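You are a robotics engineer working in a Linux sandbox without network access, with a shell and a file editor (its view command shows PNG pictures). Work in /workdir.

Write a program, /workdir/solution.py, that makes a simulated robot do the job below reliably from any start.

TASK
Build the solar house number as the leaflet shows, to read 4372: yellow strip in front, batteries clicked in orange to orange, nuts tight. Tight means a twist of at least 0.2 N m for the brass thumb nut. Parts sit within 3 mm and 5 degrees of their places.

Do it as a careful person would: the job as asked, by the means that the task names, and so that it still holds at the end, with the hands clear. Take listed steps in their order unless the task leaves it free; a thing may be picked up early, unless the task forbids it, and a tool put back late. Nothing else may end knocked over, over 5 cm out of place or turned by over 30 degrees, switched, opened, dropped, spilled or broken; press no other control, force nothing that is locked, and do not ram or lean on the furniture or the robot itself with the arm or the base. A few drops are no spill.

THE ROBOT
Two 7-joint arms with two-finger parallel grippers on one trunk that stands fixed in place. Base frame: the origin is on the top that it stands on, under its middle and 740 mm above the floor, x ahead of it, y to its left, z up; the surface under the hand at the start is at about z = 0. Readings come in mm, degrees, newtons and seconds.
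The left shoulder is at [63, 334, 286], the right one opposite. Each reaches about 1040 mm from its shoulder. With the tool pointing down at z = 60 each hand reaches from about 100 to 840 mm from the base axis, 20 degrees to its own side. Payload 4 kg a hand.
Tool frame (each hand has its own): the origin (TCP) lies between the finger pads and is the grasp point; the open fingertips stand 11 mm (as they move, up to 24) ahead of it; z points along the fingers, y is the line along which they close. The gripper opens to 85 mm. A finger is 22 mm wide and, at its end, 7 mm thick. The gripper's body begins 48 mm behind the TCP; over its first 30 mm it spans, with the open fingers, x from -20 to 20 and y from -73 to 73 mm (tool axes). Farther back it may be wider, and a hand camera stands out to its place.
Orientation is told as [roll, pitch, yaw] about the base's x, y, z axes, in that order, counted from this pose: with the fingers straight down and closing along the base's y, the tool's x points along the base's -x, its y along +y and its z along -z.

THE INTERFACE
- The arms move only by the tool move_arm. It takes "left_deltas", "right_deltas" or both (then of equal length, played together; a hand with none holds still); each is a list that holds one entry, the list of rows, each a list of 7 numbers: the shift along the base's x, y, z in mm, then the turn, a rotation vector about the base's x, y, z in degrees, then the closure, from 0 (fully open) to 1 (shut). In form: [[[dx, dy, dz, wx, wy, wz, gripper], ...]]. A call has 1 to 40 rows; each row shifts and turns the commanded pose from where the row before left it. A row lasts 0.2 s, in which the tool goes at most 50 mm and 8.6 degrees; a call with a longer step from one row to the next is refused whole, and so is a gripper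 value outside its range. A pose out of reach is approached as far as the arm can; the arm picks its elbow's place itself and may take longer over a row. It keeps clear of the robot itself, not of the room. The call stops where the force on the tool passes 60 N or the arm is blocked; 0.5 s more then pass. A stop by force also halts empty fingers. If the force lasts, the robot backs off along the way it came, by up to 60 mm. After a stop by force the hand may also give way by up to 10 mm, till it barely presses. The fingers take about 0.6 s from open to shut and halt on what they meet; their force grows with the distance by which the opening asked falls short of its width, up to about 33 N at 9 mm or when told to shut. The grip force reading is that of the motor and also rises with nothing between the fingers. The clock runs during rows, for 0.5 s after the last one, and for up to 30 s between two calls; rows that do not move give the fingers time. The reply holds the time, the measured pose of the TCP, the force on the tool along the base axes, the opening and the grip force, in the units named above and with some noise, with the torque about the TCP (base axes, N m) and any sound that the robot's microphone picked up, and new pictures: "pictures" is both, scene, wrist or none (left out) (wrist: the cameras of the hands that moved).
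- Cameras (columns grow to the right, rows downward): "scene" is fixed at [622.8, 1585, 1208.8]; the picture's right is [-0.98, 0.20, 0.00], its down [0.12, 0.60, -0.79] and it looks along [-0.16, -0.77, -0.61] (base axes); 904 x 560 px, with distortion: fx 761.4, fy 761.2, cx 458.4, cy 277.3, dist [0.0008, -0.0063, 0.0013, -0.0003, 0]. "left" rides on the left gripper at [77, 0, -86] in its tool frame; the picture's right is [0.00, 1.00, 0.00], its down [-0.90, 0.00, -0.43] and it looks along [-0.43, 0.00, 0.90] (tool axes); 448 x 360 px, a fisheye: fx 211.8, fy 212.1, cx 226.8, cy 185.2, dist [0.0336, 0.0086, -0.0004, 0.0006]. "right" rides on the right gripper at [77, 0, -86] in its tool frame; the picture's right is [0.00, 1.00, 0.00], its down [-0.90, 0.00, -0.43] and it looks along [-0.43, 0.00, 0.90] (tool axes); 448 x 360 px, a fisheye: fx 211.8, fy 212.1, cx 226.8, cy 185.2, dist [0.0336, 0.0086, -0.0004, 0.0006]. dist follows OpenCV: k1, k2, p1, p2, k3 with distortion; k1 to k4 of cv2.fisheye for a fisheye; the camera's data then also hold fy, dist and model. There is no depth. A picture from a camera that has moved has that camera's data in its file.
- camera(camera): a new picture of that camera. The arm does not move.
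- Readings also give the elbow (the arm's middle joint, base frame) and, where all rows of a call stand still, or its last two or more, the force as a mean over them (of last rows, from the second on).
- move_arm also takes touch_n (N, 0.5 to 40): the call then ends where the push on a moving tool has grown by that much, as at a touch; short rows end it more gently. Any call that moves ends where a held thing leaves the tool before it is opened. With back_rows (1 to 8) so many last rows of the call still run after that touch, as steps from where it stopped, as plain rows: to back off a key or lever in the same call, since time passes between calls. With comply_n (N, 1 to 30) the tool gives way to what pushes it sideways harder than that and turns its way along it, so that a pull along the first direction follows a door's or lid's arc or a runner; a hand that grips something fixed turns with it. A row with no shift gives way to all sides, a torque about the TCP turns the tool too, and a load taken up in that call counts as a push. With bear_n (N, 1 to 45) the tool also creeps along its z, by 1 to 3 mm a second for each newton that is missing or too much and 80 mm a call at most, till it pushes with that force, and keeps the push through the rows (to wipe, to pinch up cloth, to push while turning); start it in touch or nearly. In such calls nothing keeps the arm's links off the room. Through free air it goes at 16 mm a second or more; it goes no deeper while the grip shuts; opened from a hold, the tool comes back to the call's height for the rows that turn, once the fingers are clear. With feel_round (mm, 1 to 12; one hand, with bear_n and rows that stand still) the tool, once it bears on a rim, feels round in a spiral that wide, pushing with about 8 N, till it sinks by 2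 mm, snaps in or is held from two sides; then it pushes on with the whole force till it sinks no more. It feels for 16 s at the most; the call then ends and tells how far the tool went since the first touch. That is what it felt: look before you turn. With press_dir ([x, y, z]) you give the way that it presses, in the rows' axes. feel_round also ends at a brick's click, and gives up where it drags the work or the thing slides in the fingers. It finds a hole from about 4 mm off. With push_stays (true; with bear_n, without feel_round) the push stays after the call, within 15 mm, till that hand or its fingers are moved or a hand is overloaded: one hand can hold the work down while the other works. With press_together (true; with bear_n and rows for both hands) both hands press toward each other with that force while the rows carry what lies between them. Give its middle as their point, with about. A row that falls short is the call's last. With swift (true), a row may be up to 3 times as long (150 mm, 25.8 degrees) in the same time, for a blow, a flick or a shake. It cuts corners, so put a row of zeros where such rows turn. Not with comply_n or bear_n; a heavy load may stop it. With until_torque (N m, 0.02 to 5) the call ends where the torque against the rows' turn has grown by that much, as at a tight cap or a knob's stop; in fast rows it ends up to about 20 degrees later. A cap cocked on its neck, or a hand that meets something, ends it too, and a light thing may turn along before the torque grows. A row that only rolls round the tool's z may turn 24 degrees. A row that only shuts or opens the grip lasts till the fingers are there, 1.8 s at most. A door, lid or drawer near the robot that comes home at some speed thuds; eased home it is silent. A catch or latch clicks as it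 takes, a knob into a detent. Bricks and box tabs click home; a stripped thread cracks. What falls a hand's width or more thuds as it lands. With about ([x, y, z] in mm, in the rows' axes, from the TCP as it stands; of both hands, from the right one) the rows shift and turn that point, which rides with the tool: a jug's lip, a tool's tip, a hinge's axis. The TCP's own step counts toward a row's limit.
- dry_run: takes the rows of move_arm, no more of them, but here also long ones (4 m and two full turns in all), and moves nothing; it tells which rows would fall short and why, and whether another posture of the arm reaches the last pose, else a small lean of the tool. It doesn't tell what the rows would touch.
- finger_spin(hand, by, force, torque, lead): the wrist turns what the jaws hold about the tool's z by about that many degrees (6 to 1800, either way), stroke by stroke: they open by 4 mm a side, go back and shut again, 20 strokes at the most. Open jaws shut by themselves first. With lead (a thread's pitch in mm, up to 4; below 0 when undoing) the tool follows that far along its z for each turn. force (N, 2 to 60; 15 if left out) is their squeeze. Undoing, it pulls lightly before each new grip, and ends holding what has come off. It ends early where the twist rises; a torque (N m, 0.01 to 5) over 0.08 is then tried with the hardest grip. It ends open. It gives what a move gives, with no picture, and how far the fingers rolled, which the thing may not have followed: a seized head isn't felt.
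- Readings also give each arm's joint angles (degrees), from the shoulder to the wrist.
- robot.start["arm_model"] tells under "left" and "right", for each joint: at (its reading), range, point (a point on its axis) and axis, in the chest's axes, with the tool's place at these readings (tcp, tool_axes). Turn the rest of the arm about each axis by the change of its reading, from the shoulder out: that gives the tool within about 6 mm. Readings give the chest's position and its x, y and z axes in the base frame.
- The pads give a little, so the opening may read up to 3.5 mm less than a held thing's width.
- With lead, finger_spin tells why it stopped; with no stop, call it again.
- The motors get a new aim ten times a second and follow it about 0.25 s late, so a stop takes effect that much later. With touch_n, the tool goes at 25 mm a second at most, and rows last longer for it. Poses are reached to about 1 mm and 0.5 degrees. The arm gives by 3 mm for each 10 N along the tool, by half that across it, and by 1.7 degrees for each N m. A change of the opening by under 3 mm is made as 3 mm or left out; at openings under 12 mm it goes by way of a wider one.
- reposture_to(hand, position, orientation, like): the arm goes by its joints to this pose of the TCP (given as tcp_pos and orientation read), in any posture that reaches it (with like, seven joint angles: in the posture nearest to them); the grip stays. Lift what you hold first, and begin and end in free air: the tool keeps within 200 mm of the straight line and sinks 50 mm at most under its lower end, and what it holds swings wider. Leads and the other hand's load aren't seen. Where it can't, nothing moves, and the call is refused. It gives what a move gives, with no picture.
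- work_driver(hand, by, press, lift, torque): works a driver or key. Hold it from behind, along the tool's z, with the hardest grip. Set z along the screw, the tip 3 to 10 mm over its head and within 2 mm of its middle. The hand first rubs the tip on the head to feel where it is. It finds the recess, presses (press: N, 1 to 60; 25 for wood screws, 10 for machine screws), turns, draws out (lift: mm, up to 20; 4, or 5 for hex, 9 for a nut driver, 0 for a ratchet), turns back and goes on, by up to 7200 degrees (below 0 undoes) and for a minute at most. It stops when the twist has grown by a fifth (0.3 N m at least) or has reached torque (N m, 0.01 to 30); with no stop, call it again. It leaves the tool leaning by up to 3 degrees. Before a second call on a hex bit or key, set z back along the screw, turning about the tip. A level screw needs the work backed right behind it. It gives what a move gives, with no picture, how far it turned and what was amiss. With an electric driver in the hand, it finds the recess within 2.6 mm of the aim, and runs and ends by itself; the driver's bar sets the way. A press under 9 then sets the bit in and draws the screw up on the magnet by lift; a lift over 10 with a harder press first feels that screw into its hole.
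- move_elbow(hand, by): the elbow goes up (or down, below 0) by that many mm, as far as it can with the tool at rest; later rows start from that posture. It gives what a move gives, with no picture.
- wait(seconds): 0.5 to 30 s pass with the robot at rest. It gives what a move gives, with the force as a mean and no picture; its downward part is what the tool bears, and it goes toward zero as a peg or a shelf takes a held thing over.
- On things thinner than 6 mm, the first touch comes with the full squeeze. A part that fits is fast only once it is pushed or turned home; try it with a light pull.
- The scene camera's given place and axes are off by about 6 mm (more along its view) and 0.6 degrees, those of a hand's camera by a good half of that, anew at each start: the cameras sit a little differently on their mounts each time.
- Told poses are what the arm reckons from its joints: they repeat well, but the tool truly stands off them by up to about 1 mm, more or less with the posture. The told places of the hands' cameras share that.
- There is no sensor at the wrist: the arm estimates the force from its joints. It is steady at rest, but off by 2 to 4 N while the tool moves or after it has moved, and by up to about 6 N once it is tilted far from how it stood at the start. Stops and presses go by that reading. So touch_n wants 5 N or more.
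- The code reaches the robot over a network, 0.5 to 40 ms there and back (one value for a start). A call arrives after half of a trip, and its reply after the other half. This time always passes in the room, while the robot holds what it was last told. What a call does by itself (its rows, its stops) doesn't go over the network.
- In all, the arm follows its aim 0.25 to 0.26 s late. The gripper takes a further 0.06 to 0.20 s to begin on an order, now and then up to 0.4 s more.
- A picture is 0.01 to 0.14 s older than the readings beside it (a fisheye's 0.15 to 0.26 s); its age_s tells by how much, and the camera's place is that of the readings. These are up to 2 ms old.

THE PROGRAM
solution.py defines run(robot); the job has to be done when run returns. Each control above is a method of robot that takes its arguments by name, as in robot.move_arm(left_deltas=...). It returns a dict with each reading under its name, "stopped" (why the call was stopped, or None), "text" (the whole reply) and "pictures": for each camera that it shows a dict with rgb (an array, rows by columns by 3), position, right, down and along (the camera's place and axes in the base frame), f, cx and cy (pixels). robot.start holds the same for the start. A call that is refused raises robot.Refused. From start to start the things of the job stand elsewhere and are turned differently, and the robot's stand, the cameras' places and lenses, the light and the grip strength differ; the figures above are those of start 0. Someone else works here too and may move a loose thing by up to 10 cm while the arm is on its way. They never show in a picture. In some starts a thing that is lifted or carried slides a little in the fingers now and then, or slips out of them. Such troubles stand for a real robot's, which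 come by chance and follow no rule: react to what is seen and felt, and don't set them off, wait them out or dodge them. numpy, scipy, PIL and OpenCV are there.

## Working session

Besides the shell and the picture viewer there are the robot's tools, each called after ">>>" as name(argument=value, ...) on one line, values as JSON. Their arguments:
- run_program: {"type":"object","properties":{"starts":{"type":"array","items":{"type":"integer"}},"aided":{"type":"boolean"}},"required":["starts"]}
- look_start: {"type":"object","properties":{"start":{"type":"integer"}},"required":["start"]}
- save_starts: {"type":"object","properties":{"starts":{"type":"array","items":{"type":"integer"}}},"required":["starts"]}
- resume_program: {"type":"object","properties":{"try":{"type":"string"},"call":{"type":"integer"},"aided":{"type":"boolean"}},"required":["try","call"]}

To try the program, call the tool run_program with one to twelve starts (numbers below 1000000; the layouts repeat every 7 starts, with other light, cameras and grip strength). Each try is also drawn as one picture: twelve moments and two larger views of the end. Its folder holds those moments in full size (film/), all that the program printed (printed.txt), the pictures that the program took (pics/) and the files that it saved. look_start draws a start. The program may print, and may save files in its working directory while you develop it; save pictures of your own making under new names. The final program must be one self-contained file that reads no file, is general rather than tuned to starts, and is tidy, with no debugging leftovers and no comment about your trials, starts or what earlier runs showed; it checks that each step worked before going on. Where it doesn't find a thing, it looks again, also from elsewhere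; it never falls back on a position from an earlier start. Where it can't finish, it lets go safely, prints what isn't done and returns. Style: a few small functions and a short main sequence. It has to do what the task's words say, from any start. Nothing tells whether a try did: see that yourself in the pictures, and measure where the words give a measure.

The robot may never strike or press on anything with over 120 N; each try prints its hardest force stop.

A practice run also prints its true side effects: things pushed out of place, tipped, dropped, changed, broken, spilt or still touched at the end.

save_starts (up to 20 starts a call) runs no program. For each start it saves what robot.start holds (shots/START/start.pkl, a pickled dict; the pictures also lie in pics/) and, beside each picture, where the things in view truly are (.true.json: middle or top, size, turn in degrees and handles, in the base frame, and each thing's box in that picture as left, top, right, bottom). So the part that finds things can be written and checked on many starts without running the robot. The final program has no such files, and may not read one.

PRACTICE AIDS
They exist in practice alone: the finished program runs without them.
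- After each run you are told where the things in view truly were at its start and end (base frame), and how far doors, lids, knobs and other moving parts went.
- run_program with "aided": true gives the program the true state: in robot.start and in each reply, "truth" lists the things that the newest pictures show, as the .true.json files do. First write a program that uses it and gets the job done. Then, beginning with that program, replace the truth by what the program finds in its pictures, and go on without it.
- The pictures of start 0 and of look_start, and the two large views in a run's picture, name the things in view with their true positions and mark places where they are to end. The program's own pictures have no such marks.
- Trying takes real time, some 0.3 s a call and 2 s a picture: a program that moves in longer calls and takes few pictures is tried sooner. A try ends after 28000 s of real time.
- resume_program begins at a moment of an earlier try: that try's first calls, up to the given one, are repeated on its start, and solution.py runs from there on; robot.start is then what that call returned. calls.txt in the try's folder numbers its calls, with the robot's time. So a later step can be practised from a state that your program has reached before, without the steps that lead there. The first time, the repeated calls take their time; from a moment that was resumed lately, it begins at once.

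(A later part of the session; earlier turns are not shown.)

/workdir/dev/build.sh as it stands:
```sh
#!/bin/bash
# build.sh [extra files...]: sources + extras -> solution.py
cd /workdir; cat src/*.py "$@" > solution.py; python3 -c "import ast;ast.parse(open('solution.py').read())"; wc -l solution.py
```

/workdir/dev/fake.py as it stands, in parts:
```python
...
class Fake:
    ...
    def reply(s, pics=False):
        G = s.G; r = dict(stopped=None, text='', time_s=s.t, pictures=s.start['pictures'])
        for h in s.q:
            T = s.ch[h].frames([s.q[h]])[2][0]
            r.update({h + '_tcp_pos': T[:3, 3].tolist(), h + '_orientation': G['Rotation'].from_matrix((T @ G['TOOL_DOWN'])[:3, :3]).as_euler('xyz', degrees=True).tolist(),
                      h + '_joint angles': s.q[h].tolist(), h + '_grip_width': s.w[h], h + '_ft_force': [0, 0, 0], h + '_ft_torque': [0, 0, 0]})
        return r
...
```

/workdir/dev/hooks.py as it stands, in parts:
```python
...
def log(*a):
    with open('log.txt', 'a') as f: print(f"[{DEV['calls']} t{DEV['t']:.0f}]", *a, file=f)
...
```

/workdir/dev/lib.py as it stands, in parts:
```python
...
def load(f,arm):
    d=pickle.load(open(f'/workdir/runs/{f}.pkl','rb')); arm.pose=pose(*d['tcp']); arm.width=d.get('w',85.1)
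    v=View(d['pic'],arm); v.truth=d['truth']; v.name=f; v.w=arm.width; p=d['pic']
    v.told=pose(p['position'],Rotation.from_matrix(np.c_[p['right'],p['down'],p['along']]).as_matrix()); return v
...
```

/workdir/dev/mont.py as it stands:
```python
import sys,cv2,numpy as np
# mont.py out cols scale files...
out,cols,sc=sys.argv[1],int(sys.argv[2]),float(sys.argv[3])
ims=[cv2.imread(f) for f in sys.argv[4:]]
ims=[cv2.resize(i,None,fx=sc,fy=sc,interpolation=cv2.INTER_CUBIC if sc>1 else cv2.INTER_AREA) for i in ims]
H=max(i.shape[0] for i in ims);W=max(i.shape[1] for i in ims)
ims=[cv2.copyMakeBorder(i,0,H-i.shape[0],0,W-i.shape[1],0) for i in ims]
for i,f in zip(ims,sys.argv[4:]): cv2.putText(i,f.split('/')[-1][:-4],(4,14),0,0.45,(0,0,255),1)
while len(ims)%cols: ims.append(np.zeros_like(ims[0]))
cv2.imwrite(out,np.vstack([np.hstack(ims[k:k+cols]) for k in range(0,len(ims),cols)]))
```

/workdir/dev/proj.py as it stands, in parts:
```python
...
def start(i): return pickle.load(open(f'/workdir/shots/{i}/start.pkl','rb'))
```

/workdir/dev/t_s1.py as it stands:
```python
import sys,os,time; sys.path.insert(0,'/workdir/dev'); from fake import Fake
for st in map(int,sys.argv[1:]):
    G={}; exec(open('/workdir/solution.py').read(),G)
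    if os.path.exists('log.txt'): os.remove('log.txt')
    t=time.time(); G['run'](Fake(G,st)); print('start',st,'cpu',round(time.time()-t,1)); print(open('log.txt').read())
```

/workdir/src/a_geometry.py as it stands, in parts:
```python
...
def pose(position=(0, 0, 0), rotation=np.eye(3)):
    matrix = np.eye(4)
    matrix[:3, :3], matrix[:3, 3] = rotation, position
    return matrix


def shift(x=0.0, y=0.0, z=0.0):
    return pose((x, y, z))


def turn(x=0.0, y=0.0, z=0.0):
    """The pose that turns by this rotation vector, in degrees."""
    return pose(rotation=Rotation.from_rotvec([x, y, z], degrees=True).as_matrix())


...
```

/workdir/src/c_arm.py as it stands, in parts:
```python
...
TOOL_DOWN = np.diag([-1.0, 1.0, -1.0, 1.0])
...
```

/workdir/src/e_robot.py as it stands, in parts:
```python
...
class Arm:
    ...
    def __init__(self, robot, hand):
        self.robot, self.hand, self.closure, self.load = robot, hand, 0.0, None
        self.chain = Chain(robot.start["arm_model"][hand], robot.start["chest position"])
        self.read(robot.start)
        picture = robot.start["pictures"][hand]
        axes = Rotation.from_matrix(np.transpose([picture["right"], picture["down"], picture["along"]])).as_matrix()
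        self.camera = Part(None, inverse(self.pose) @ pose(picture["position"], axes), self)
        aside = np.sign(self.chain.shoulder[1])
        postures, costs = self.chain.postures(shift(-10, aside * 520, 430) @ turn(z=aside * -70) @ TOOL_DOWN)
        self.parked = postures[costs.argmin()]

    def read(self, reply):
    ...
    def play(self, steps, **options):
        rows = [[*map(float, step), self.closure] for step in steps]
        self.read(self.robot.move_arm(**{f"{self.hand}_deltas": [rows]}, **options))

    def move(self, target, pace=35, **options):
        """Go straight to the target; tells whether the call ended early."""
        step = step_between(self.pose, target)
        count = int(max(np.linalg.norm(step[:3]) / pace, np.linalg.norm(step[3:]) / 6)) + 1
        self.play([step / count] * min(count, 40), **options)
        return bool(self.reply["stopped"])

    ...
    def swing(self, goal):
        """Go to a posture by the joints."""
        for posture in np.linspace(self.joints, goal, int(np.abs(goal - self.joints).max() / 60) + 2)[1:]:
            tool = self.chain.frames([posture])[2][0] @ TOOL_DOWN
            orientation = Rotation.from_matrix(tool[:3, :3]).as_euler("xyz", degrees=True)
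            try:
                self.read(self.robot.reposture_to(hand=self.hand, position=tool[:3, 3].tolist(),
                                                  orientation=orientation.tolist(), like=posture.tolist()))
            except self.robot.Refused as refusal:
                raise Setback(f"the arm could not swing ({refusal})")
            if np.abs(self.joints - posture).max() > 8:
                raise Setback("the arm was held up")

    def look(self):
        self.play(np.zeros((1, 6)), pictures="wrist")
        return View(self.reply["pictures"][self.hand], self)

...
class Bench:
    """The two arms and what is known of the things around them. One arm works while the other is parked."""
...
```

>>> run_program(starts=[20,21,22,23,24,25,26,27,28,29,30,31], aided=true)

```text
start 20: the program ran to its end; ended at 47 s after 19 calls; force stops 0; side effects: none; picture: runs/016_start20/film.png
truly, at the start (base frame, mm): house number frame middle [340.0, 304.0, 65.0], turned -95.0 degrees; number four tile middle [257.0, 584.0, 53.0], turned -89.0 degrees; number three tile middle [148.0, 544.0, 53.0], turned -89.0 degrees; number seven tile middle [255.0, 664.0, 53.0], turned -89.0 degrees; number two tile middle [144.0, 700.0, 53.0], turned -89.0 degrees; lamp rail middle [195.0, 316.0, 11.0], turned -73.0 degrees; solar panel hood middle [379.0, -105.0, 12.0], turned -79.0 degrees; solar light battery middle [113.0, 73.0, 13.0], turned 9.0 degrees; solar light battery middle [120.0, 32.0, 13.0], turned -171.0 degrees; solar light battery middle [126.0, -10.0, 13.0], turned 9.0 degrees; brass thumb nut middle [262.0, -87.0, 8.0], turned -66.0 degrees; brass thumb nut middle [150.0, -129.0, 8.0], turned -104.0 degrees; leaflet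 middle [619.0, 450.0, 133.0], turned -82.0 degrees; cell rest middle [120.0, 32.0, 4.0], turned -81.0 degrees; grooved tile rack middle [202.0, 623.0, 11.0], turned -89.0 degrees; number five tile middle [146.0, 622.0, 53.0], turned -89.0 degrees
truly, at the end (base frame, mm): house number frame middle [340.0, 304.0, 65.0], turned -95.0 degrees; number four tile middle [257.0, 584.0, 53.0], turned -89.0 degrees; number three tile middle [148.0, 544.0, 53.0], turned -89.0 degrees; number seven tile middle [255.0, 664.0, 53.0], turned -89.0 degrees; number two tile middle [144.0, 700.0, 53.0], turned -89.0 degrees; lamp rail middle [195.0, 316.0, 11.0], turned -73.0 degrees; solar panel hood middle [379.0, -105.0, 12.0], turned -79.0 degrees; solar light battery middle [113.0, 73.0, 13.0], turned 9.0 degrees; solar light battery middle [120.0, 32.0, 13.0], turned -171.0 degrees; solar light battery middle [126.0, -10.0, 13.0], turned 9.0 degrees; brass thumb nut middle [262.0, -87.0, 8.0], turned -66.0 degrees; brass thumb nut middle [150.0, -129.0, 8.0], turned -104.0 degrees; number five tile middle [146.0, 622.0, 53.0], turned -89.0 degrees
the arm was held up

start 21: the program ran to its end; ended at 9 s after 4 calls; force stops 0; side effects: none; picture: runs/016_start21/film.png
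truly, at the start (base frame, mm): house number frame middle [395.0, 189.0, 65.0], turned -132.0 degrees; number four tile middle [659.0, 382.0, 53.0], turned -119.0 degrees; number three tile middle [545.0, 403.0, 53.0], turned -119.0 degrees; number seven tile middle [699.0, 452.0, 53.0], turned -119.0 degrees; number two tile middle [622.0, 539.0, 53.0], turned -119.0 degrees; lamp rail middle [260.0, 303.0, 11.0], turned -137.0 degrees; solar panel hood middle [186.0, -129.0, 12.0], turned -129.0 degrees; solar light battery middle [166.0, 15.0, 13.0], turned -55.0 degrees; solar light battery middle [132.0, -10.0, 13.0], turned 125.0 degrees; solar light battery middle [97.0, -34.0, 13.0], turned -55.0 degrees; brass thumb nut middle [50.0, 100.0, 8.0], turned -116.0 degrees; brass thumb nut middle [33.0, -153.0, 8.0], turned -134.0 degrees; number five tile middle [583.0, 471.0, 53.0], turned -119.0 degrees; leaflet middle [581.0, 19.0, 133.0], turned -134.0 degrees; grooved tile rack middle [632.0, 444.0, 11.0], turned -119.0 degrees; cell rest middle [132.0, -10.0, 4.0], turned -145.0 degrees
truly, at the end (base frame, mm): house number frame middle [395.0, 189.0, 65.0], turned -132.0 degrees; number four tile middle [659.0, 382.0, 53.0], turned -119.0 degrees; number three tile middle [545.0, 403.0, 53.0], turned -119.0 degrees; number seven tile middle [699.0, 452.0, 53.0], turned -119.0 degrees; number two tile middle [622.0, 539.0, 53.0], turned -119.0 degrees; lamp rail middle [260.0, 303.0, 11.0], turned -137.0 degrees; solar panel hood middle [186.0, -129.0, 12.0], turned -129.0 degrees; solar light battery middle [166.0, 15.0, 13.0], turned -55.0 degrees; solar light battery middle [132.0, -10.0, 13.0], turned 125.0 degrees; solar light battery middle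 [97.0, -34.0, 13.0], turned -55.0 degrees; brass thumb nut middle [50.0, 100.0, 8.0], turned -116.0 degrees; brass thumb nut middle [33.0, -153.0, 8.0], turned -134.0 degrees; number five tile middle [583.0, 471.0, 53.0], turned -119.0 degrees; grooved tile rack middle [632.0, 444.0, 11.0], turned -119.0 degrees; wall plug box middle [219.0, -431.0, 20.0], turned -128.0 degrees
the arm was held up

start 22: the program ran to its end; ended at 7 s after 3 calls; force stops 0; side effects: none; picture: runs/016_start22/film.png
truly, at the start (base frame, mm): house number frame middle [365.0, 244.0, 65.0], turned -134.0 degrees; number four tile middle [468.0, 540.0, 53.0], turned -150.0 degrees; number three tile middle [381.0, 617.0, 53.0], turned -150.0 degrees; number seven tile middle [538.0, 580.0, 53.0], turned -150.0 degrees; number two tile middle [516.0, 695.0, 53.0], turned -150.0 degrees; lamp rail middle [262.0, 361.0, 11.0], turned -128.0 degrees; solar panel hood middle [126.0, -31.0, 12.0], turned -144.0 degrees; solar light battery middle [135.0, 179.0, 13.0], turned -33.0 degrees; solar light battery middle [113.0, 144.0, 13.0], turned 147.0 degrees; solar light battery middle [90.0, 109.0, 13.0], turned -33.0 degrees; brass thumb nut middle [1.0, 106.0, 8.0], turned -107.0 degrees; brass thumb nut middle [-91.0, 75.0, 8.0], turned -109.0 degrees; number five tile middle [448.0, 656.0, 53.0], turned -150.0 degrees; leaflet middle [579.0, 106.0, 133.0], turned -114.0 degrees; grooved tile rack middle [476.0, 608.0, 11.0], turned -150.0 degrees; cell rest middle [113.0, 144.0, 4.0], turned -123.0 degrees
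truly, at the end (base frame, mm): house number frame middle [365.0, 244.0, 65.0], turned -134.0 degrees; number four tile middle [468.0, 540.0, 53.0], turned -150.0 degrees; number three tile middle [381.0, 617.0, 53.0], turned -150.0 degrees; number seven tile middle [538.0, 580.0, 53.0], turned -150.0 degrees; number two tile middle [516.0, 695.0, 53.0], turned -150.0 degrees; lamp rail middle [262.0, 361.0, 11.0], turned -128.0 degrees; solar panel hood middle [126.0, -31.0, 12.0], turned -144.0 degrees; solar light battery middle [135.0, 179.0, 13.0], turned -33.0 degrees; solar light battery middle [113.0, 144.0, 13.0], turned 147.0 degrees; solar light battery middle [90.0, 109.0, 13.0], turned -33.0 degrees; brass thumb nut middle [1.0, 106.0, 8.0], turned -107.0 degrees; brass thumb nut middle [-91.0, 75.0, 8.0], turned -109.0 degrees; number five tile middle [448.0, 656.0, 53.0], turned -150.0 degrees; grooved tile rack middle [476.0, 608.0, 11.0], turned -150.0 degrees
the arm was held up

start 23: the program ran to its end; ended at 31 s after 10 calls; force stops 0; side effects: none; picture: runs/016_start23/film.png
truly, at the start (base frame, mm): house number frame middle [250.0, 48.0, 65.0], turned -72.0 degrees; number four tile middle [337.0, 372.0, 53.0], turned -91.0 degrees; number three tile middle [226.0, 336.0, 53.0], turned -91.0 degrees; number seven tile middle [338.0, 452.0, 53.0], turned -91.0 degrees; number two tile middle [228.0, 492.0, 53.0], turned -91.0 degrees; lamp rail middle [108.0, 58.0, 11.0], turned -92.0 degrees; solar panel hood middle [278.0, -310.0, 12.0], turned -87.0 degrees; solar light battery middle [0.0, -156.0, 13.0], turned 19.0 degrees; solar light battery middle [14.0, -196.0, 13.0], turned -161.0 degrees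; solar light battery middle [28.0, -235.0, 13.0], turned 19.0 degrees; brass thumb nut middle [124.0, -264.0, 8.0], turned -116.0 degrees; brass thumb nut middle [6.0, -393.0, 8.0], turned -109.0 degrees; leaflet middle [531.0, 50.0, 133.0], turned -88.0 degrees; grooved tile rack middle [283.0, 413.0, 11.0], turned -91.0 degrees; number five tile middle [227.0, 414.0, 53.0], turned -91.0 degrees; wall plug box middle [560.0, -500.0, 20.0], turned -83.0 degrees
truly, at the end (base frame, mm): house number frame middle [250.0, 48.0, 65.0], turned -72.0 degrees; number four tile middle [337.0, 372.0, 53.0], turned -91.0 degrees; number three tile middle [226.0, 336.0, 53.0], turned -91.0 degrees; number seven tile middle [338.0, 452.0, 53.0], turned -91.0 degrees; number two tile middle [228.0, 492.0, 53.0], turned -91.0 degrees; lamp rail middle [108.0, 58.0, 11.0], turned -92.0 degrees; solar panel hood middle [278.0, -310.0, 12.0], turned -87.0 degrees; solar light battery middle [0.0, -156.0, 13.0], turned 19.0 degrees; solar light battery middle [14.0, -196.0, 13.0], turned -161.0 degrees; solar light battery middle [28.0, -235.0, 13.0], turned 19.0 degrees; brass thumb nut middle [124.0, -264.0, 8.0], turned -116.0 degrees; brass thumb nut middle [6.0, -393.0, 8.0], turned -109.0 degrees; leaflet middle [531.0, 50.0, 133.0], turned -88.0 degrees; number five tile middle [227.0, 414.0, 53.0], turned -91.0 degrees; grooved tile rack middle [283.0, 413.0, 11.0], turned -91.0 degrees
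the arm was held up

start 24: the program ran to its end; ended at 47 s after 19 calls; force stops 0; side effects: none; picture: runs/016_start24/film.png
truly, at the start (base frame, mm): house number frame middle [301.0, 294.0, 65.0], turned -89.0 degrees; number four tile middle [314.0, 611.0, 53.0], turned -105.0 degrees; number three tile middle [198.0, 604.0, 53.0], turned -105.0 degrees; number seven tile middle [335.0, 688.0, 53.0], turned -105.0 degrees; number two tile middle [239.0, 754.0, 53.0], turned -105.0 degrees; lamp rail middle [176.0, 300.0, 11.0], turned -97.0 degrees; solar panel hood middle [349.0, -108.0, 12.0], turned -108.0 degrees; solar light battery middle [112.0, 78.0, 13.0], turned 33.0 degrees; solar light battery middle [135.0, 43.0, 13.0], turned -147.0 degrees; solar light battery middle [158.0, 7.0, 13.0], turned 33.0 degrees; brass thumb nut middle [140.0, -104.0, 8.0], turned -104.0 degrees; brass thumb nut middle [225.0, -186.0, 8.0], turned -69.0 degrees; leaflet middle [545.0, 413.0, 133.0], turned -107.0 degrees; grooved tile rack middle [272.0, 664.0, 11.0], turned -105.0 degrees; cell rest middle [135.0, 43.0, 4.0], turned -57.0 degrees; number five tile middle [218.0, 679.0, 53.0], turned -105.0 degrees
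truly, at the end (base frame, mm): house number frame middle [301.0, 294.0, 65.0], turned -89.0 degrees; number four tile middle [314.0, 611.0, 53.0], turned -105.0 degrees; number three tile middle [198.0, 604.0, 53.0], turned -105.0 degrees; number seven tile middle [335.0, 688.0, 53.0], turned -105.0 degrees; number two tile middle [239.0, 754.0, 53.0], turned -105.0 degrees; lamp rail middle [176.0, 300.0, 11.0], turned -97.0 degrees; solar panel hood middle [349.0, -108.0, 12.0], turned -108.0 degrees; solar light battery middle [112.0, 78.0, 13.0], turned 33.0 degrees; solar light battery middle [135.0, 43.0, 13.0], turned -147.0 degrees; solar light battery middle [158.0, 7.0, 13.0], turned 33.0 degrees; brass thumb nut middle [140.0, -104.0, 8.0], turned -104.0 degrees; brass thumb nut middle [225.0, -186.0, 8.0], turned -69.0 degrees
the arm was held up

start 25: the program ran to its end; ended at 12 s after 4 calls; force stops 0; side effects: none; picture: runs/016_start25/film.png
truly, at the start (base frame, mm): house number frame middle [258.0, -32.0, 65.0], turned -83.0 degrees; number four tile middle [340.0, 306.0, 53.0], turned -64.0 degrees; number three tile middle [258.0, 223.0, 53.0], turned -64.0 degrees; number seven tile middle [305.0, 378.0, 53.0], turned -64.0 degrees; number two tile middle [189.0, 363.0, 53.0], turned -64.0 degrees; lamp rail middle [122.0, -38.0, 11.0], turned -102.0 degrees; solar panel hood middle [363.0, -407.0, 12.0], turned -113.0 degrees; solar light battery middle [185.0, -269.0, 13.0], turned -12.0 degrees; solar light battery middle [176.0, -310.0, 13.0], turned 168.0 degrees; solar light battery middle [168.0, -351.0, 13.0], turned -12.0 degrees; brass thumb nut middle [109.0, -456.0, 8.0], turned -108.0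 degrees; brass thumb nut middle [207.0, -479.0, 8.0], turned -67.0 degrees; leaflet middle [526.0, -11.0, 133.0], turned -95.0 degrees; wall plug box middle [610.0, -600.0, 20.0], turned -83.0 degrees
truly, at the end (base frame, mm): house number frame middle [258.0, -32.0, 65.0], turned -83.0 degrees; number four tile middle [340.0, 306.0, 53.0], turned -64.0 degrees; number three tile middle [258.0, 223.0, 53.0], turned -64.0 degrees; number seven tile middle [305.0, 378.0, 53.0], turned -64.0 degrees; number two tile middle [189.0, 363.0, 53.0], turned -64.0 degrees; lamp rail middle [122.0, -38.0, 11.0], turned -102.0 degrees; solar panel hood middle [363.0, -407.0, 12.0], turned -113.0 degrees; solar light battery middle [185.0, -269.0, 13.0], turned -12.0 degrees; solar light battery middle [176.0, -310.0, 13.0], turned 168.0 degrees; solar light battery middle [168.0, -351.0, 13.0], turned -12.0 degrees; brass thumb nut middle [109.0, -456.0, 8.0], turned -108.0 degrees; brass thumb nut middle [207.0, -479.0, 8.0], turned -67.0 degrees; leaflet middle [526.0, -11.0, 133.0], turned -95.0 degrees
the arm was held up

start 26: the program ran to its end; ended at 47 s after 19 calls; force stops 0; side effects: none; picture: runs/016_start26/film.png
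truly, at the start (base frame, mm): house number frame middle [340.0, 297.0, 65.0], turned -103.0 degrees; number four tile middle [224.0, 618.0, 53.0], turned -61.0 degrees; number three tile middle [147.0, 531.0, 53.0], turned -61.0 degrees; number seven tile middle [185.0, 687.0, 53.0], turned -61.0 degrees; number two tile middle [71.0, 667.0, 53.0], turned -61.0 degrees; lamp rail middle [200.0, 294.0, 11.0], turned -96.0 degrees; solar panel hood middle [314.0, -109.0, 12.0], turned -85.0 degrees; solar light battery middle [143.0, 68.0, 13.0], turned -15.0 degrees; solar light battery middle [132.0, 28.0, 13.0], turned 165.0 degrees; solar light battery middle [121.0, -13.0, 13.0], turned -15.0 degrees; brass thumb nut middle [174.0, -103.0, 8.0], turned -109.0 degrees; brass thumb nut middle [242.0, -108.0, 8.0], turned -98.0 degrees; leaflet middle [622.0, 347.0, 133.0], turned -93.0 degrees; cell rest middle [132.0, 28.0, 4.0], turned -105.0 degrees; grooved tile rack middle [157.0, 626.0, 11.0], turned -61.0 degrees; number five tile middle [109.0, 599.0, 53.0], turned -61.0 degrees
truly, at the end (base frame, mm): house number frame middle [340.0, 297.0, 65.0], turned -103.0 degrees; number four tile middle [224.0, 618.0, 53.0], turned -61.0 degrees; number three tile middle [147.0, 531.0, 53.0], turned -61.0 degrees; number seven tile middle [185.0, 687.0, 53.0], turned -61.0 degrees; number two tile middle [71.0, 667.0, 53.0], turned -61.0 degrees; lamp rail middle [200.0, 294.0, 11.0], turned -96.0 degrees; solar panel hood middle [314.0, -109.0, 12.0], turned -85.0 degrees; solar light battery middle [143.0, 68.0, 13.0], turned -15.0 degrees; solar light battery middle [132.0, 28.0, 13.0], turned 165.0 degrees; solar light battery middle [121.0, -13.0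, 13.0], turned -15.0 degrees; brass thumb nut middle [174.0, -103.0, 8.0], turned -109.0 degrees; brass thumb nut middle [242.0, -108.0, 8.0], turned -98.0 degrees; number five tile middle [109.0, 599.0, 53.0], turned -61.0 degrees
the arm was held up

start 27: the program ran to its end; ended at 48 s after 19 calls; force stops 0; side effects: none; picture: runs/016_start27/film.png
truly, at the start (base frame, mm): house number frame middle [340.0, 304.0, 65.0], turned -95.0 degrees; number four tile middle [257.0, 585.0, 53.0], turned -89.0 degrees; number three tile middle [148.0, 544.0, 53.0], turned -89.0 degrees; number seven tile middle [255.0, 665.0, 53.0], turned -89.0 degrees; number two tile middle [144.0, 700.0, 53.0], turned -89.0 degrees; lamp rail middle [195.0, 316.0, 11.0], turned -73.0 degrees; solar panel hood middle [379.0, -105.0, 12.0], turned -78.0 degrees; solar light battery middle [113.0, 73.0, 13.0], turned 9.0 degrees; solar light battery middle [120.0, 32.0, 13.0], turned -171.0 degrees; solar light battery middle [126.0, -10.0, 13.0], turned 9.0 degrees; brass thumb nut middle [262.0, -87.0, 8.0], turned -66.0 degrees; brass thumb nut middle [150.0, -129.0, 8.0], turned -104.0 degrees; leaflet middle [618.0, 450.0, 133.0], turned -82.0 degrees; grooved tile rack middle [201.0, 623.0, 11.0], turned -89.0 degrees; number five tile middle [146.0, 622.0, 53.0], turned -89.0 degrees; cell rest middle [120.0, 32.0, 4.0], turned -81.0 degrees
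truly, at the end (base frame, mm): house number frame middle [340.0, 304.0, 65.0], turned -95.0 degrees; number four tile middle [257.0, 585.0, 53.0], turned -89.0 degrees; number three tile middle [148.0, 544.0, 53.0], turned -89.0 degrees; number seven tile middle [255.0, 665.0, 53.0], turned -89.0 degrees; number two tile middle [144.0, 700.0, 53.0], turned -89.0 degrees; lamp rail middle [195.0, 316.0, 11.0], turned -73.0 degrees; solar panel hood middle [379.0, -105.0, 12.0], turned -78.0 degrees; solar light battery middle [113.0, 73.0, 13.0], turned 9.0 degrees; solar light battery middle [120.0, 32.0, 13.0], turned -171.0 degrees; solar light battery middle [126.0, -10.0, 13.0], turned 9.0 degrees; brass thumb nut middle [262.0, -87.0, 8.0], turned -66.0 degrees; brass thumb nut middle [150.0, -129.0, 8.0], turned -104.0 degrees; number five tile middle [146.0, 622.0, 53.0], turned -89.0 degrees
the arm was held up

start 28: the program ran to its end; ended at 10 s after 4 calls; force stops 0; side effects: none; picture: runs/016_start28/film.png
truly, at the start (base frame, mm): house number frame middle [395.0, 189.0, 65.0], turned -132.0 degrees; number four tile middle [659.0, 382.0, 53.0], turned -119.0 degrees; number three tile middle [545.0, 403.0, 53.0], turned -119.0 degrees; number seven tile middle [699.0, 452.0, 53.0], turned -119.0 degrees; number two tile middle [622.0, 539.0, 53.0], turned -119.0 degrees; lamp rail middle [260.0, 303.0, 11.0], turned -137.0 degrees; solar panel hood middle [186.0, -129.0, 12.0], turned -129.0 degrees; solar light battery middle [166.0, 15.0, 13.0], turned -55.0 degrees; solar light battery middle [132.0, -10.0, 13.0], turned 125.0 degrees; solar light battery middle [97.0, -34.0, 13.0], turned -55.0 degrees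; brass thumb nut middle [50.0, 100.0, 8.0], turned -116.0 degrees; brass thumb nut middle [33.0, -153.0, 8.0], turned -134.0 degrees; number five tile middle [583.0, 471.0, 53.0], turned -119.0 degrees; grooved tile rack middle [632.0, 444.0, 11.0], turned -119.0 degrees; leaflet middle [581.0, 19.0, 133.0], turned -134.0 degrees; cell rest middle [132.0, -10.0, 4.0], turned -145.0 degrees
truly, at the end (base frame, mm): house number frame middle [395.0, 189.0, 65.0], turned -132.0 degrees; number four tile middle [659.0, 382.0, 53.0], turned -119.0 degrees; number three tile middle [545.0, 403.0, 53.0], turned -119.0 degrees; number seven tile middle [699.0, 452.0, 53.0], turned -119.0 degrees; number two tile middle [622.0, 539.0, 53.0], turned -119.0 degrees; lamp rail middle [260.0, 303.0, 11.0], turned -137.0 degrees; solar panel hood middle [186.0, -129.0, 12.0], turned -129.0 degrees; solar light battery middle [166.0, 15.0, 13.0], turned -55.0 degrees; solar light battery middle [132.0, -10.0, 13.0], turned 125.0 degrees; solar light battery middle [97.0, -34.0, 13.0], turned -55.0 degrees; brass thumb nut middle [50.0, 100.0, 8.0], turned -116.0 degrees; brass thumb nut middle [33.0, -153.0, 8.0], turned -134.0 degrees; number five tile middle [583.0, 471.0, 53.0], turned -119.0 degrees; grooved tile rack middle [632.0, 444.0, 11.0], turned -119.0 degrees; wall plug box middle [219.0, -431.0, 20.0], turned -128.0 degrees
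the arm was held up

start 29: the program ran to its end; ended at 8 s after 3 calls; force stops 0; side effects: none; picture: runs/016_start29/film.png
truly, at the start (base frame, mm): house number frame middle [365.0, 244.0, 65.0], turned -134.0 degrees; number four tile middle [468.0, 540.0, 53.0], turned -150.0 degrees; number three tile middle [381.0, 617.0, 53.0], turned -150.0 degrees; number seven tile middle [538.0, 580.0, 53.0], turned -150.0 degrees; number two tile middle [516.0, 695.0, 53.0], turned -150.0 degrees; lamp rail middle [262.0, 361.0, 11.0], turned -128.0 degrees; solar panel hood middle [126.0, -31.0, 12.0], turned -144.0 degrees; solar light battery middle [135.0, 179.0, 13.0], turned -33.0 degrees; solar light battery middle [113.0, 144.0, 13.0], turned 147.0 degrees; solar light battery middle [90.0, 109.0, 13.0], turned -33.0 degrees; brass thumb nut middle [1.0, 106.0, 8.0], turned -107.0 degrees; brass thumb nut middle [-91.0, 75.0, 8.0], turned -109.0 degrees; number five tile middle [448.0, 656.0, 53.0], turned -150.0 degrees; grooved tile rack middle [476.0, 608.0, 11.0], turned -150.0 degrees; leaflet middle [579.0, 106.0, 133.0], turned -114.0 degrees; cell rest middle [113.0, 144.0, 4.0], turned -123.0 degrees
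truly, at the end (base frame, mm): house number frame middle [365.0, 244.0, 65.0], turned -134.0 degrees; number four tile middle [468.0, 540.0, 53.0], turned -150.0 degrees; number three tile middle [381.0, 617.0, 53.0], turned -150.0 degrees; number seven tile middle [538.0, 580.0, 53.0], turned -150.0 degrees; number two tile middle [516.0, 695.0, 53.0], turned -150.0 degrees; lamp rail middle [262.0, 361.0, 11.0], turned -128.0 degrees; solar panel hood middle [126.0, -31.0, 12.0], turned -144.0 degrees; solar light battery middle [135.0, 179.0, 13.0], turned -33.0 degrees; solar light battery middle [113.0, 144.0, 13.0], turned 147.0 degrees; solar light battery middle [90.0, 109.0, 13.0], turned -33.0 degrees; brass thumb nut middle [1.0, 106.0, 8.0], turned -107.0 degrees; brass thumb nut middle [-91.0, 75.0, 8.0], turned -109.0 degrees; number five tile middle [448.0, 656.0, 53.0], turned -150.0 degrees; grooved tile rack middle [476.0, 608.0, 11.0], turned -150.0 degrees
the arm was held up

start 30: the program ran to its end; ended at 28 s after 9 calls; force stops 0; side effects: none; picture: runs/016_start30/film.png
truly, at the start (base frame, mm): house number frame middle [250.0, 48.0, 65.0], turned -72.0 degrees; number four tile middle [337.0, 372.0, 53.0], turned -91.0 degrees; number three tile middle [226.0, 335.0, 53.0], turned -91.0 degrees; number seven tile middle [338.0, 452.0, 53.0], turned -91.0 degrees; number two tile middle [228.0, 491.0, 53.0], turned -91.0 degrees; lamp rail middle [108.0, 58.0, 11.0], turned -92.0 degrees; solar panel hood middle [278.0, -310.0, 12.0], turned -87.0 degrees; solar light battery middle [0.0, -156.0, 13.0], turned 19.0 degrees; solar light battery middle [14.0, -196.0, 13.0], turned -161.0 degrees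; solar light battery middle [28.0, -235.0, 13.0], turned 19.0 degrees; brass thumb nut middle [124.0, -264.0, 8.0], turned -116.0 degrees; brass thumb nut middle [6.0, -393.0, 8.0], turned -109.0 degrees; leaflet middle [531.0, 50.0, 133.0], turned -88.0 degrees; number five tile middle [227.0, 413.0, 53.0], turned -91.0 degrees; grooved tile rack middle [283.0, 413.0, 11.0], turned -91.0 degrees
truly, at the end (base frame, mm): house number frame middle [250.0, 48.0, 65.0], turned -72.0 degrees; number four tile middle [337.0, 372.0, 53.0], turned -91.0 degrees; number three tile middle [226.0, 335.0, 53.0], turned -91.0 degrees; number seven tile middle [338.0, 452.0, 53.0], turned -91.0 degrees; number two tile middle [228.0, 491.0, 53.0], turned -91.0 degrees; lamp rail middle [108.0, 58.0, 11.0], turned -92.0 degrees; solar panel hood middle [278.0, -310.0, 12.0], turned -87.0 degrees; solar light battery middle [0.0, -156.0, 13.0], turned 19.0 degrees; solar light battery middle [14.0, -196.0, 13.0], turned -161.0 degrees; solar light battery middle [28.0, -235.0, 13.0], turned 19.0 degrees; brass thumb nut middle [124.0, -264.0, 8.0], turned -116.0 degrees; brass thumb nut middle [6.0, -393.0, 8.0], turned -109.0 degrees; leaflet middle [531.0, 50.0, 133.0], turned -88.0 degrees; number five tile middle [227.0, 413.0, 53.0], turned -91.0 degrees; grooved tile rack middle [283.0, 413.0, 11.0], turned -91.0 degrees
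the arm was held up

start 31: the program ran to its end; ended at 11 s after 4 calls; force stops 0; side effects: none; picture: runs/016_start31/film.png
truly, at the start (base frame, mm): house number frame middle [301.0, 294.0, 65.0], turned -89.0 degrees; number four tile middle [314.0, 611.0, 53.0], turned -105.0 degrees; number three tile middle [198.0, 604.0, 53.0], turned -105.0 degrees; number seven tile middle [335.0, 688.0, 53.0], turned -105.0 degrees; number two tile middle [239.0, 754.0, 53.0], turned -105.0 degrees; lamp rail middle [176.0, 300.0, 11.0], turned -97.0 degrees; solar panel hood middle [349.0, -108.0, 12.0], turned -108.0 degrees; solar light battery middle [112.0, 78.0, 13.0], turned 33.0 degrees; solar light battery middle [135.0, 43.0, 13.0], turned -147.0 degrees; solar light battery middle [158.0, 7.0, 13.0], turned 33.0 degrees; brass thumb nut middle [140.0, -104.0, 8.0], turned -104.0 degrees; brass thumb nut middle [225.0, -186.0, 8.0], turned -69.0 degrees; number five tile middle [218.0, 679.0, 53.0], turned -105.0 degrees; grooved tile rack middle [272.0, 664.0, 11.0], turned -105.0 degrees; cell rest middle [135.0, 43.0, 4.0], turned -57.0 degrees; leaflet middle [545.0, 413.0, 133.0], turned -107.0 degrees
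truly, at the end (base frame, mm): house number frame middle [301.0, 294.0, 65.0], turned -89.0 degrees; number four tile middle [314.0, 611.0, 53.0], turned -105.0 degrees; number three tile middle [198.0, 604.0, 53.0], turned -105.0 degrees; number seven tile middle [335.0, 688.0, 53.0], turned -105.0 degrees; number two tile middle [239.0, 754.0, 53.0], turned -105.0 degrees; lamp rail middle [176.0, 300.0, 11.0], turned -97.0 degrees; solar panel hood middle [349.0, -108.0, 12.0], turned -108.0 degrees; solar light battery middle [112.0, 78.0, 13.0], turned 33.0 degrees; solar light battery middle [135.0, 43.0, 13.0], turned -147.0 degrees; solar light battery middle [158.0, 7.0, 13.0], turned 33.0 degrees; brass thumb nut middle [140.0, -104.0, 8.0], turned -104.0 degrees; brass thumb nut middle [225.0, -186.0, 8.0], turned -69.0 degrees; number five tile middle [218.0, 679.0, 53.0], turned -105.0 degrees; grooved tile rack middle [272.0, 664.0, 11.0], turned -105.0 degrees
the arm was held up
```

```bash
cd /workdir/runs; for s in 20 21 22 23 25; do echo == $s; tail -4 016_start$s/log.txt | cut -c1-330; tail -2 016_start$s/calls.txt | cut -c1-400; done
```

```text
== 20
[13 t26] n 3
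[13 t26] route left [ 28.   0.   1.  97.   0.  83. 124.] -> [-110.  -15.    0.   96.    0.   99.    0.] vias 0 cpu 0.1
[16 t38] route right [-106.  -15.    3.   96.    1.   99.   -1.] -> [ 26.   0.   0.  97.   0.  83. 124.] vias 0 cpu 0.1
[19 t47] SETBACK the arm was held up
18 43.8 s reposture_to
19 46.6 s reposture_to
== 21
[2 t2] n 3
[2 t2] route right [ 46.  20.   0.  74.  -0.  86. 134.] -> [-110.  -15.    0.   96.    0.   99.    1.] vias 0 cpu 0.1
[4 t9]   reply right [ 428.1 -311.5  390.8] f [0.9, 2.4, 0.2] tq [-0.21, 0.1, 0.01] w 85.1 | stopped (right hand): the arm was blocked (hand on something outside); the commanded pose is now the measured  | stops so far: 1
[4 t9] SETBACK the arm was held up
3 7.8 s reposture_to
4 8.8 s reposture_to
== 22
[2 t2] n 3
[2 t2] route right [ 50.  24.   0.  68.   0.  88. 130.] -> [-110.  -15.    0.   96.    0.   99.    1.] vias 0 cpu 0.1
[3 t7]   reply right [ 452.6 -218.2  396.1] f [0.6, -0.1, 1.1] tq [0.09, 0.08, -0.16] w 85.0 | stopped (right hand): the arm was blocked (hand on something outside); the commanded pose is now the measured  | the right forearm leant on something, up to 16 N / stops so far: 1
[3 t7] SETBACK the arm was held up
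2 1.5 s move_arm
3 7.4 s reposture_to
== 23
[2 t2] n 3
[2 t2] route right [-27.  28. -64.  79.  25.  88. 146.] -> [-110.  -15.    0.   96.    0.   99.    0.] vias 0 cpu 0.1
[5 t14] route left [-30.  34. -75.  78.  33.  91. 138.] -> [  26.    0.    0.   97.   -0.   83. -116.] vias 0 cpu 0.1
[10 t31] SETBACK the arm was held up
9 27.5 s reposture_to
10 30.7 s reposture_to
== 25
[2 t2] route right [  10.   27.   51.   74.  -21.   89. -141.] -> [-110.  -15.    0.   96.    0.   99.    0.] vias 0 cpu 0.2
[3 t9]   reply right [ 305.8 -630.3  376.5] f [0.0, -0.8, -0.6] tq [0.04, -0.06, -0.09] w 85.2 | None | head pan, tilt: [-4.8, 66.4]
[4 t12]   reply right [ 110.7 -621.3  411.2] f [0.0, -1.3, 0.9] tq [0.2, 0.0, 0.07] w 85.2 | None | head pan, tilt: [-4.8, 66.4]
[4 t12] SETBACK the arm was held up
3 9.3 s reposture_to
4 12.3 s reposture_to
```

```bash
cd /workdir/runs; ls 016_start22/film 016_start21/film | tr '\n' ' '; python3 ../dev/mont.py ../v/m.png 2 1 $(ls 016_start22/film/*.png | tail -2) $(ls 016_start21/film/*.png | tail -2); cat 016_start22/printed.txt | tail -5 | cut -c1-300
```

```text
016_start21/film: 00_0s.png 01_0s.png 02_0s.png 03_8s.png 04_8s.png 05_8s.png 06_8s.png 07_8s.png 08_8s.png 09_9s.png 10_9s.png 11_9s.png  016_start22/film: 00_0s.png 01_0s.png 02_0s.png 03_7s.png 04_7s.png 05_7s.png 06_7s.png 07_7s.png 08_7s.png 09_7s.png 10_7s.png 11_7s.png the arm was held up
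```

View /workdir/v/m.png

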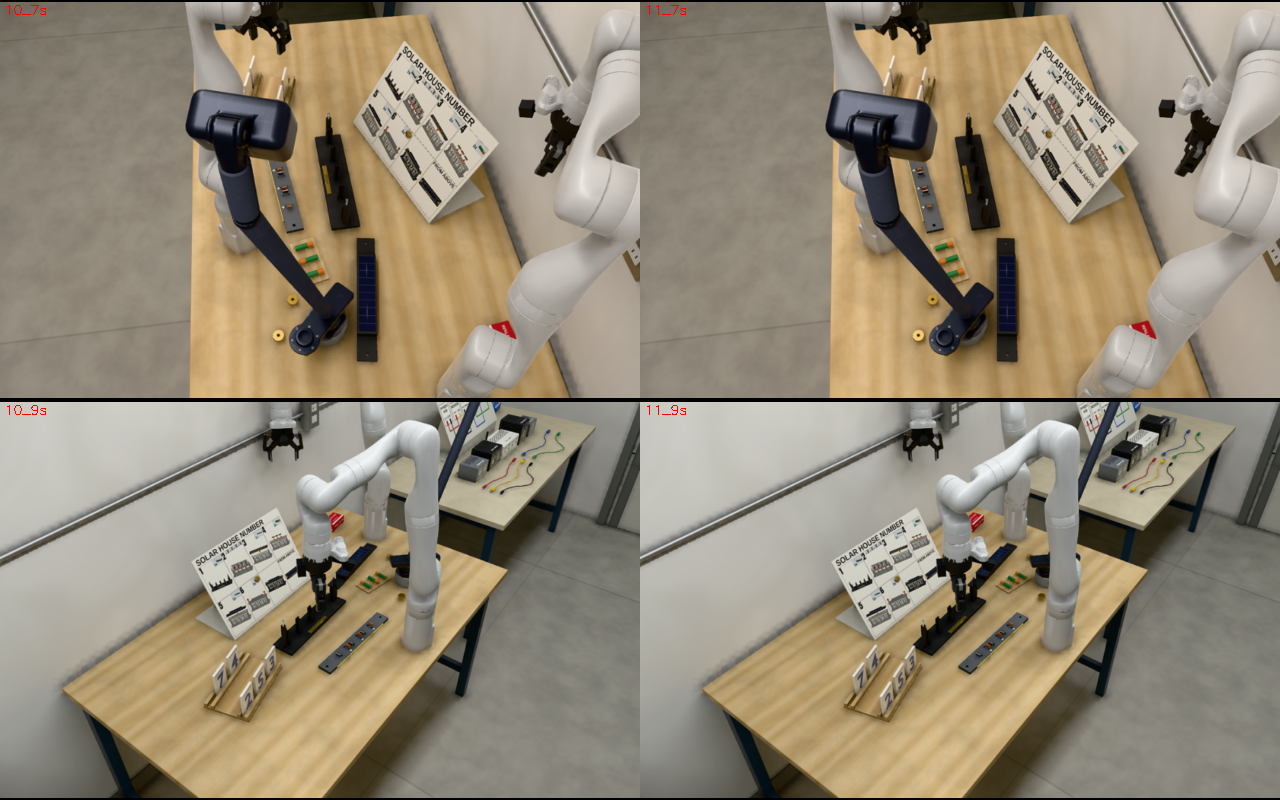

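```bash
cd /workdir; python3 - <<'E'
p='/workdir/src/e_robot.py'; s=open(p).read()
s=s.replace("""            if np.abs(self.joints - posture).max() > 8:
                raise""","""            if self.reply["stopped"]:
                raise""")
s=s.replace("""        aside = np.sign(self.chain.shoulder[1])
        postures, costs = self.chain.postures(shift(-10, aside * 520, 430) @ turn(z=aside * -70) @ TOOL_DOWN)
        self.parked = postures[costs.argmin()]
""","""        self.parked = self.joints
""")
open(p,'w').write(s)
E
cat > dev/s1.py <<'E'

def run(robot):
    bench = Bench(robot); views = []
    for arm in bench.arms:
        arm.move(shift(z=max(0, 360 - arm.pose[2, 3])) @ arm.pose)
    for arm in bench.arms:
        way = -np.sign(arm.joints[6])
        for k in range(4):
            if k: arm.play([[0, 0, 0, 0, 0, 18 * way]] * 5)
            arm.look(); log('view', arm.joints)
E
dev/build.sh dev/hooks.py dev/s1.py; cd /tmp/w;  python3 /workdir/dev/t_s1.py 0
```

```text
715 solution.py
FAKE: move falls short left [  35.   22.   75.   84.  -22.   90. -141.]
FAKE: move falls short left [  35.   22.   75.   84.  -22.   90. -141.]
FAKE: move falls short left [  35.   22.   75.   84.  -22.   90. -141.]
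start 0 cpu 0.6
[3 t2] view [  34.93   22.37   74.86   84.04  -21.58   89.77 -141.06]
[5 t5] view [  34.93   22.37   74.86   84.04  -21.58   89.77 -141.06]
[7 t7] view [  34.93   22.37   74.86   84.04  -21.58   89.77 -141.06]
[9 t9] view [  34.93   22.37   74.86   84.04  -21.58   89.77 -141.06]
[10 t10] view [ 45.61  19.49  -0.14  72.84   0.03  87.67 134.16]
[12 t12] view [56.38 19.52 16.13 73.31 -5.34 87.89 48.97]
[14 t14] view [ 67.39  20.75  33.33  73.76 -11.22  88.69 -35.64]
[16 t16] view [  78.58   24.1    53.02   74.19  -19.04   90.72 -118.43]
```

```bash
cd /workdir; grep view runs/016_start20/log.txt; cat > dev/s1.py <<'E'

def run(robot):
    bench = Bench(robot); views = []
    for arm in bench.arms:
        arm.move(shift(z=max(0, 360 - arm.pose[2, 3])) @ arm.pose)
    for arm in bench.arms:
        way = -np.sign(arm.joints[6])
        for k in range(4):
            if k: arm.swing(arm.joints + np.eye(7)[6] * 90 * way)
            arm.look(); log('view', arm.joints)
E
dev/build.sh dev/hooks.py dev/s1.py; cd /tmp/w;  python3 /workdir/dev/t_s1.py 0; python3 - <<'E'
import pickle,glob
for s in range(20):
    d=pickle.load(open(f'/workdir/shots/{s}/start.pkl','rb')); print(s,d['left_joint angles'][6],d['right_joint angles'][6],d['left_tcp_pos'],d['right_tcp_pos'],end=' | ' if s%2==0 else '\n')
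E
```

```text
[7 t18] view [  31.3   -0.1    5.    96.9   -0.1   83.1 -146.4]
[9 t20] view [ 30.1   0.    3.8  96.8   0.1  83.2 -56.4]
[11 t23] view [29.   0.   2.4 96.8  0.2 83.2 33.3]
[13 t26] view [ 27.7   0.2   1.3  96.6   0.1  83.4 123.6]
715 solution.py
start 0 cpu 0.2
[3 t2] view [  34.93   22.37   74.86   84.04  -21.58   89.77 -141.06]
[6 t9] view [ 34.93  22.37  74.86  84.04 -21.58  89.77 -51.06]
[9 t15] view [ 34.93  22.37  74.86  84.04 -21.58  89.77  38.94]
[12 t21] view [ 34.93  22.37  74.86  84.04 -21.58  89.77 128.94]
[13 t22] view [ 45.61  19.49  -0.14  72.84   0.03  87.67 134.16]
[16 t28] view [45.61 19.49 -0.14 72.84  0.03 87.67 44.16]
[19 t34] view [ 45.61  19.49  -0.14  72.84   0.03  87.67 -45.84]
[22 t40] view [  45.61   19.49   -0.14   72.84    0.03   87.67 -135.84]

0 -140.9 134.1 [450.8, 436.0, 355.4] [376.0, -3.4, 282.3] | 1 -139.2 132.5 [365.8, 555.7, 357.7] [376.7, 18.3, 296.7]
2 146.4 142.0 [427.8, 168.6, 335.5] [432.8, -156.2, 320.1] | 3 -101.3 129.0 [206.6, 781.6, 274.6] [371.8, 57.8, 291.7]
4 126.8 136.2 [375.1, 27.2, 266.6] [427.1, -337.5, 310.6] | 5 -133.9 130.8 [414.4, 627.8, 279.8] [374.9, 33.6, 310.2]
6 -136.0 133.2 [465.8, 590.9, 251.8] [376.0, 8.5, 301.0] | 7 138.7 133.9 [414.4, 351.9, 349.8] [376.4, -0.9, 288.7]
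8 -150.9 132.3 [396.8, 485.0, 341.2] [375.7, 20.0, 332.1] | 9 144.3 137.8 [426.9, 171.3, 259.4] [482.2, -250.8, 260.5]
10 -101.9 133.6 [205.9, 781.0, 285.2] [452.7, 80.8, 289.9] | 11 142.1 -149.9 [542.1, 35.5, 296.1] [497.8, -363.0, 313.5]
12 -138.6 130.6 [444.2, 497.7, 309.3] [374.9, 37.0, 351.2] | 13 -135.2 130.1 [466.9, 590.3, 288.2] [373.2, 50.9, 324.9]
14 -158.1 134.2 [482.9, 428.7, 335.6] [376.1, 3.2, 332.0] | 15 -132.2 129.8 [409.4, 631.3, 317.6] [372.9, 50.0, 354.6]
16 145.0 148.0 [435.6, 146.5, 281.7] [525.6, -250.9, 275.1] | 17 -104.7 130.3 [167.2, 663.1, 324.5] [374.3, 39.6, 354.8]
18 137.1 -139.8 [455.6, 60.2, 267.3] [495.3, -461.7, 328.8] | 19 -145.0 129.9 [369.7, 506.9, 323.1] [371.6, 56.9, 337.2]
```

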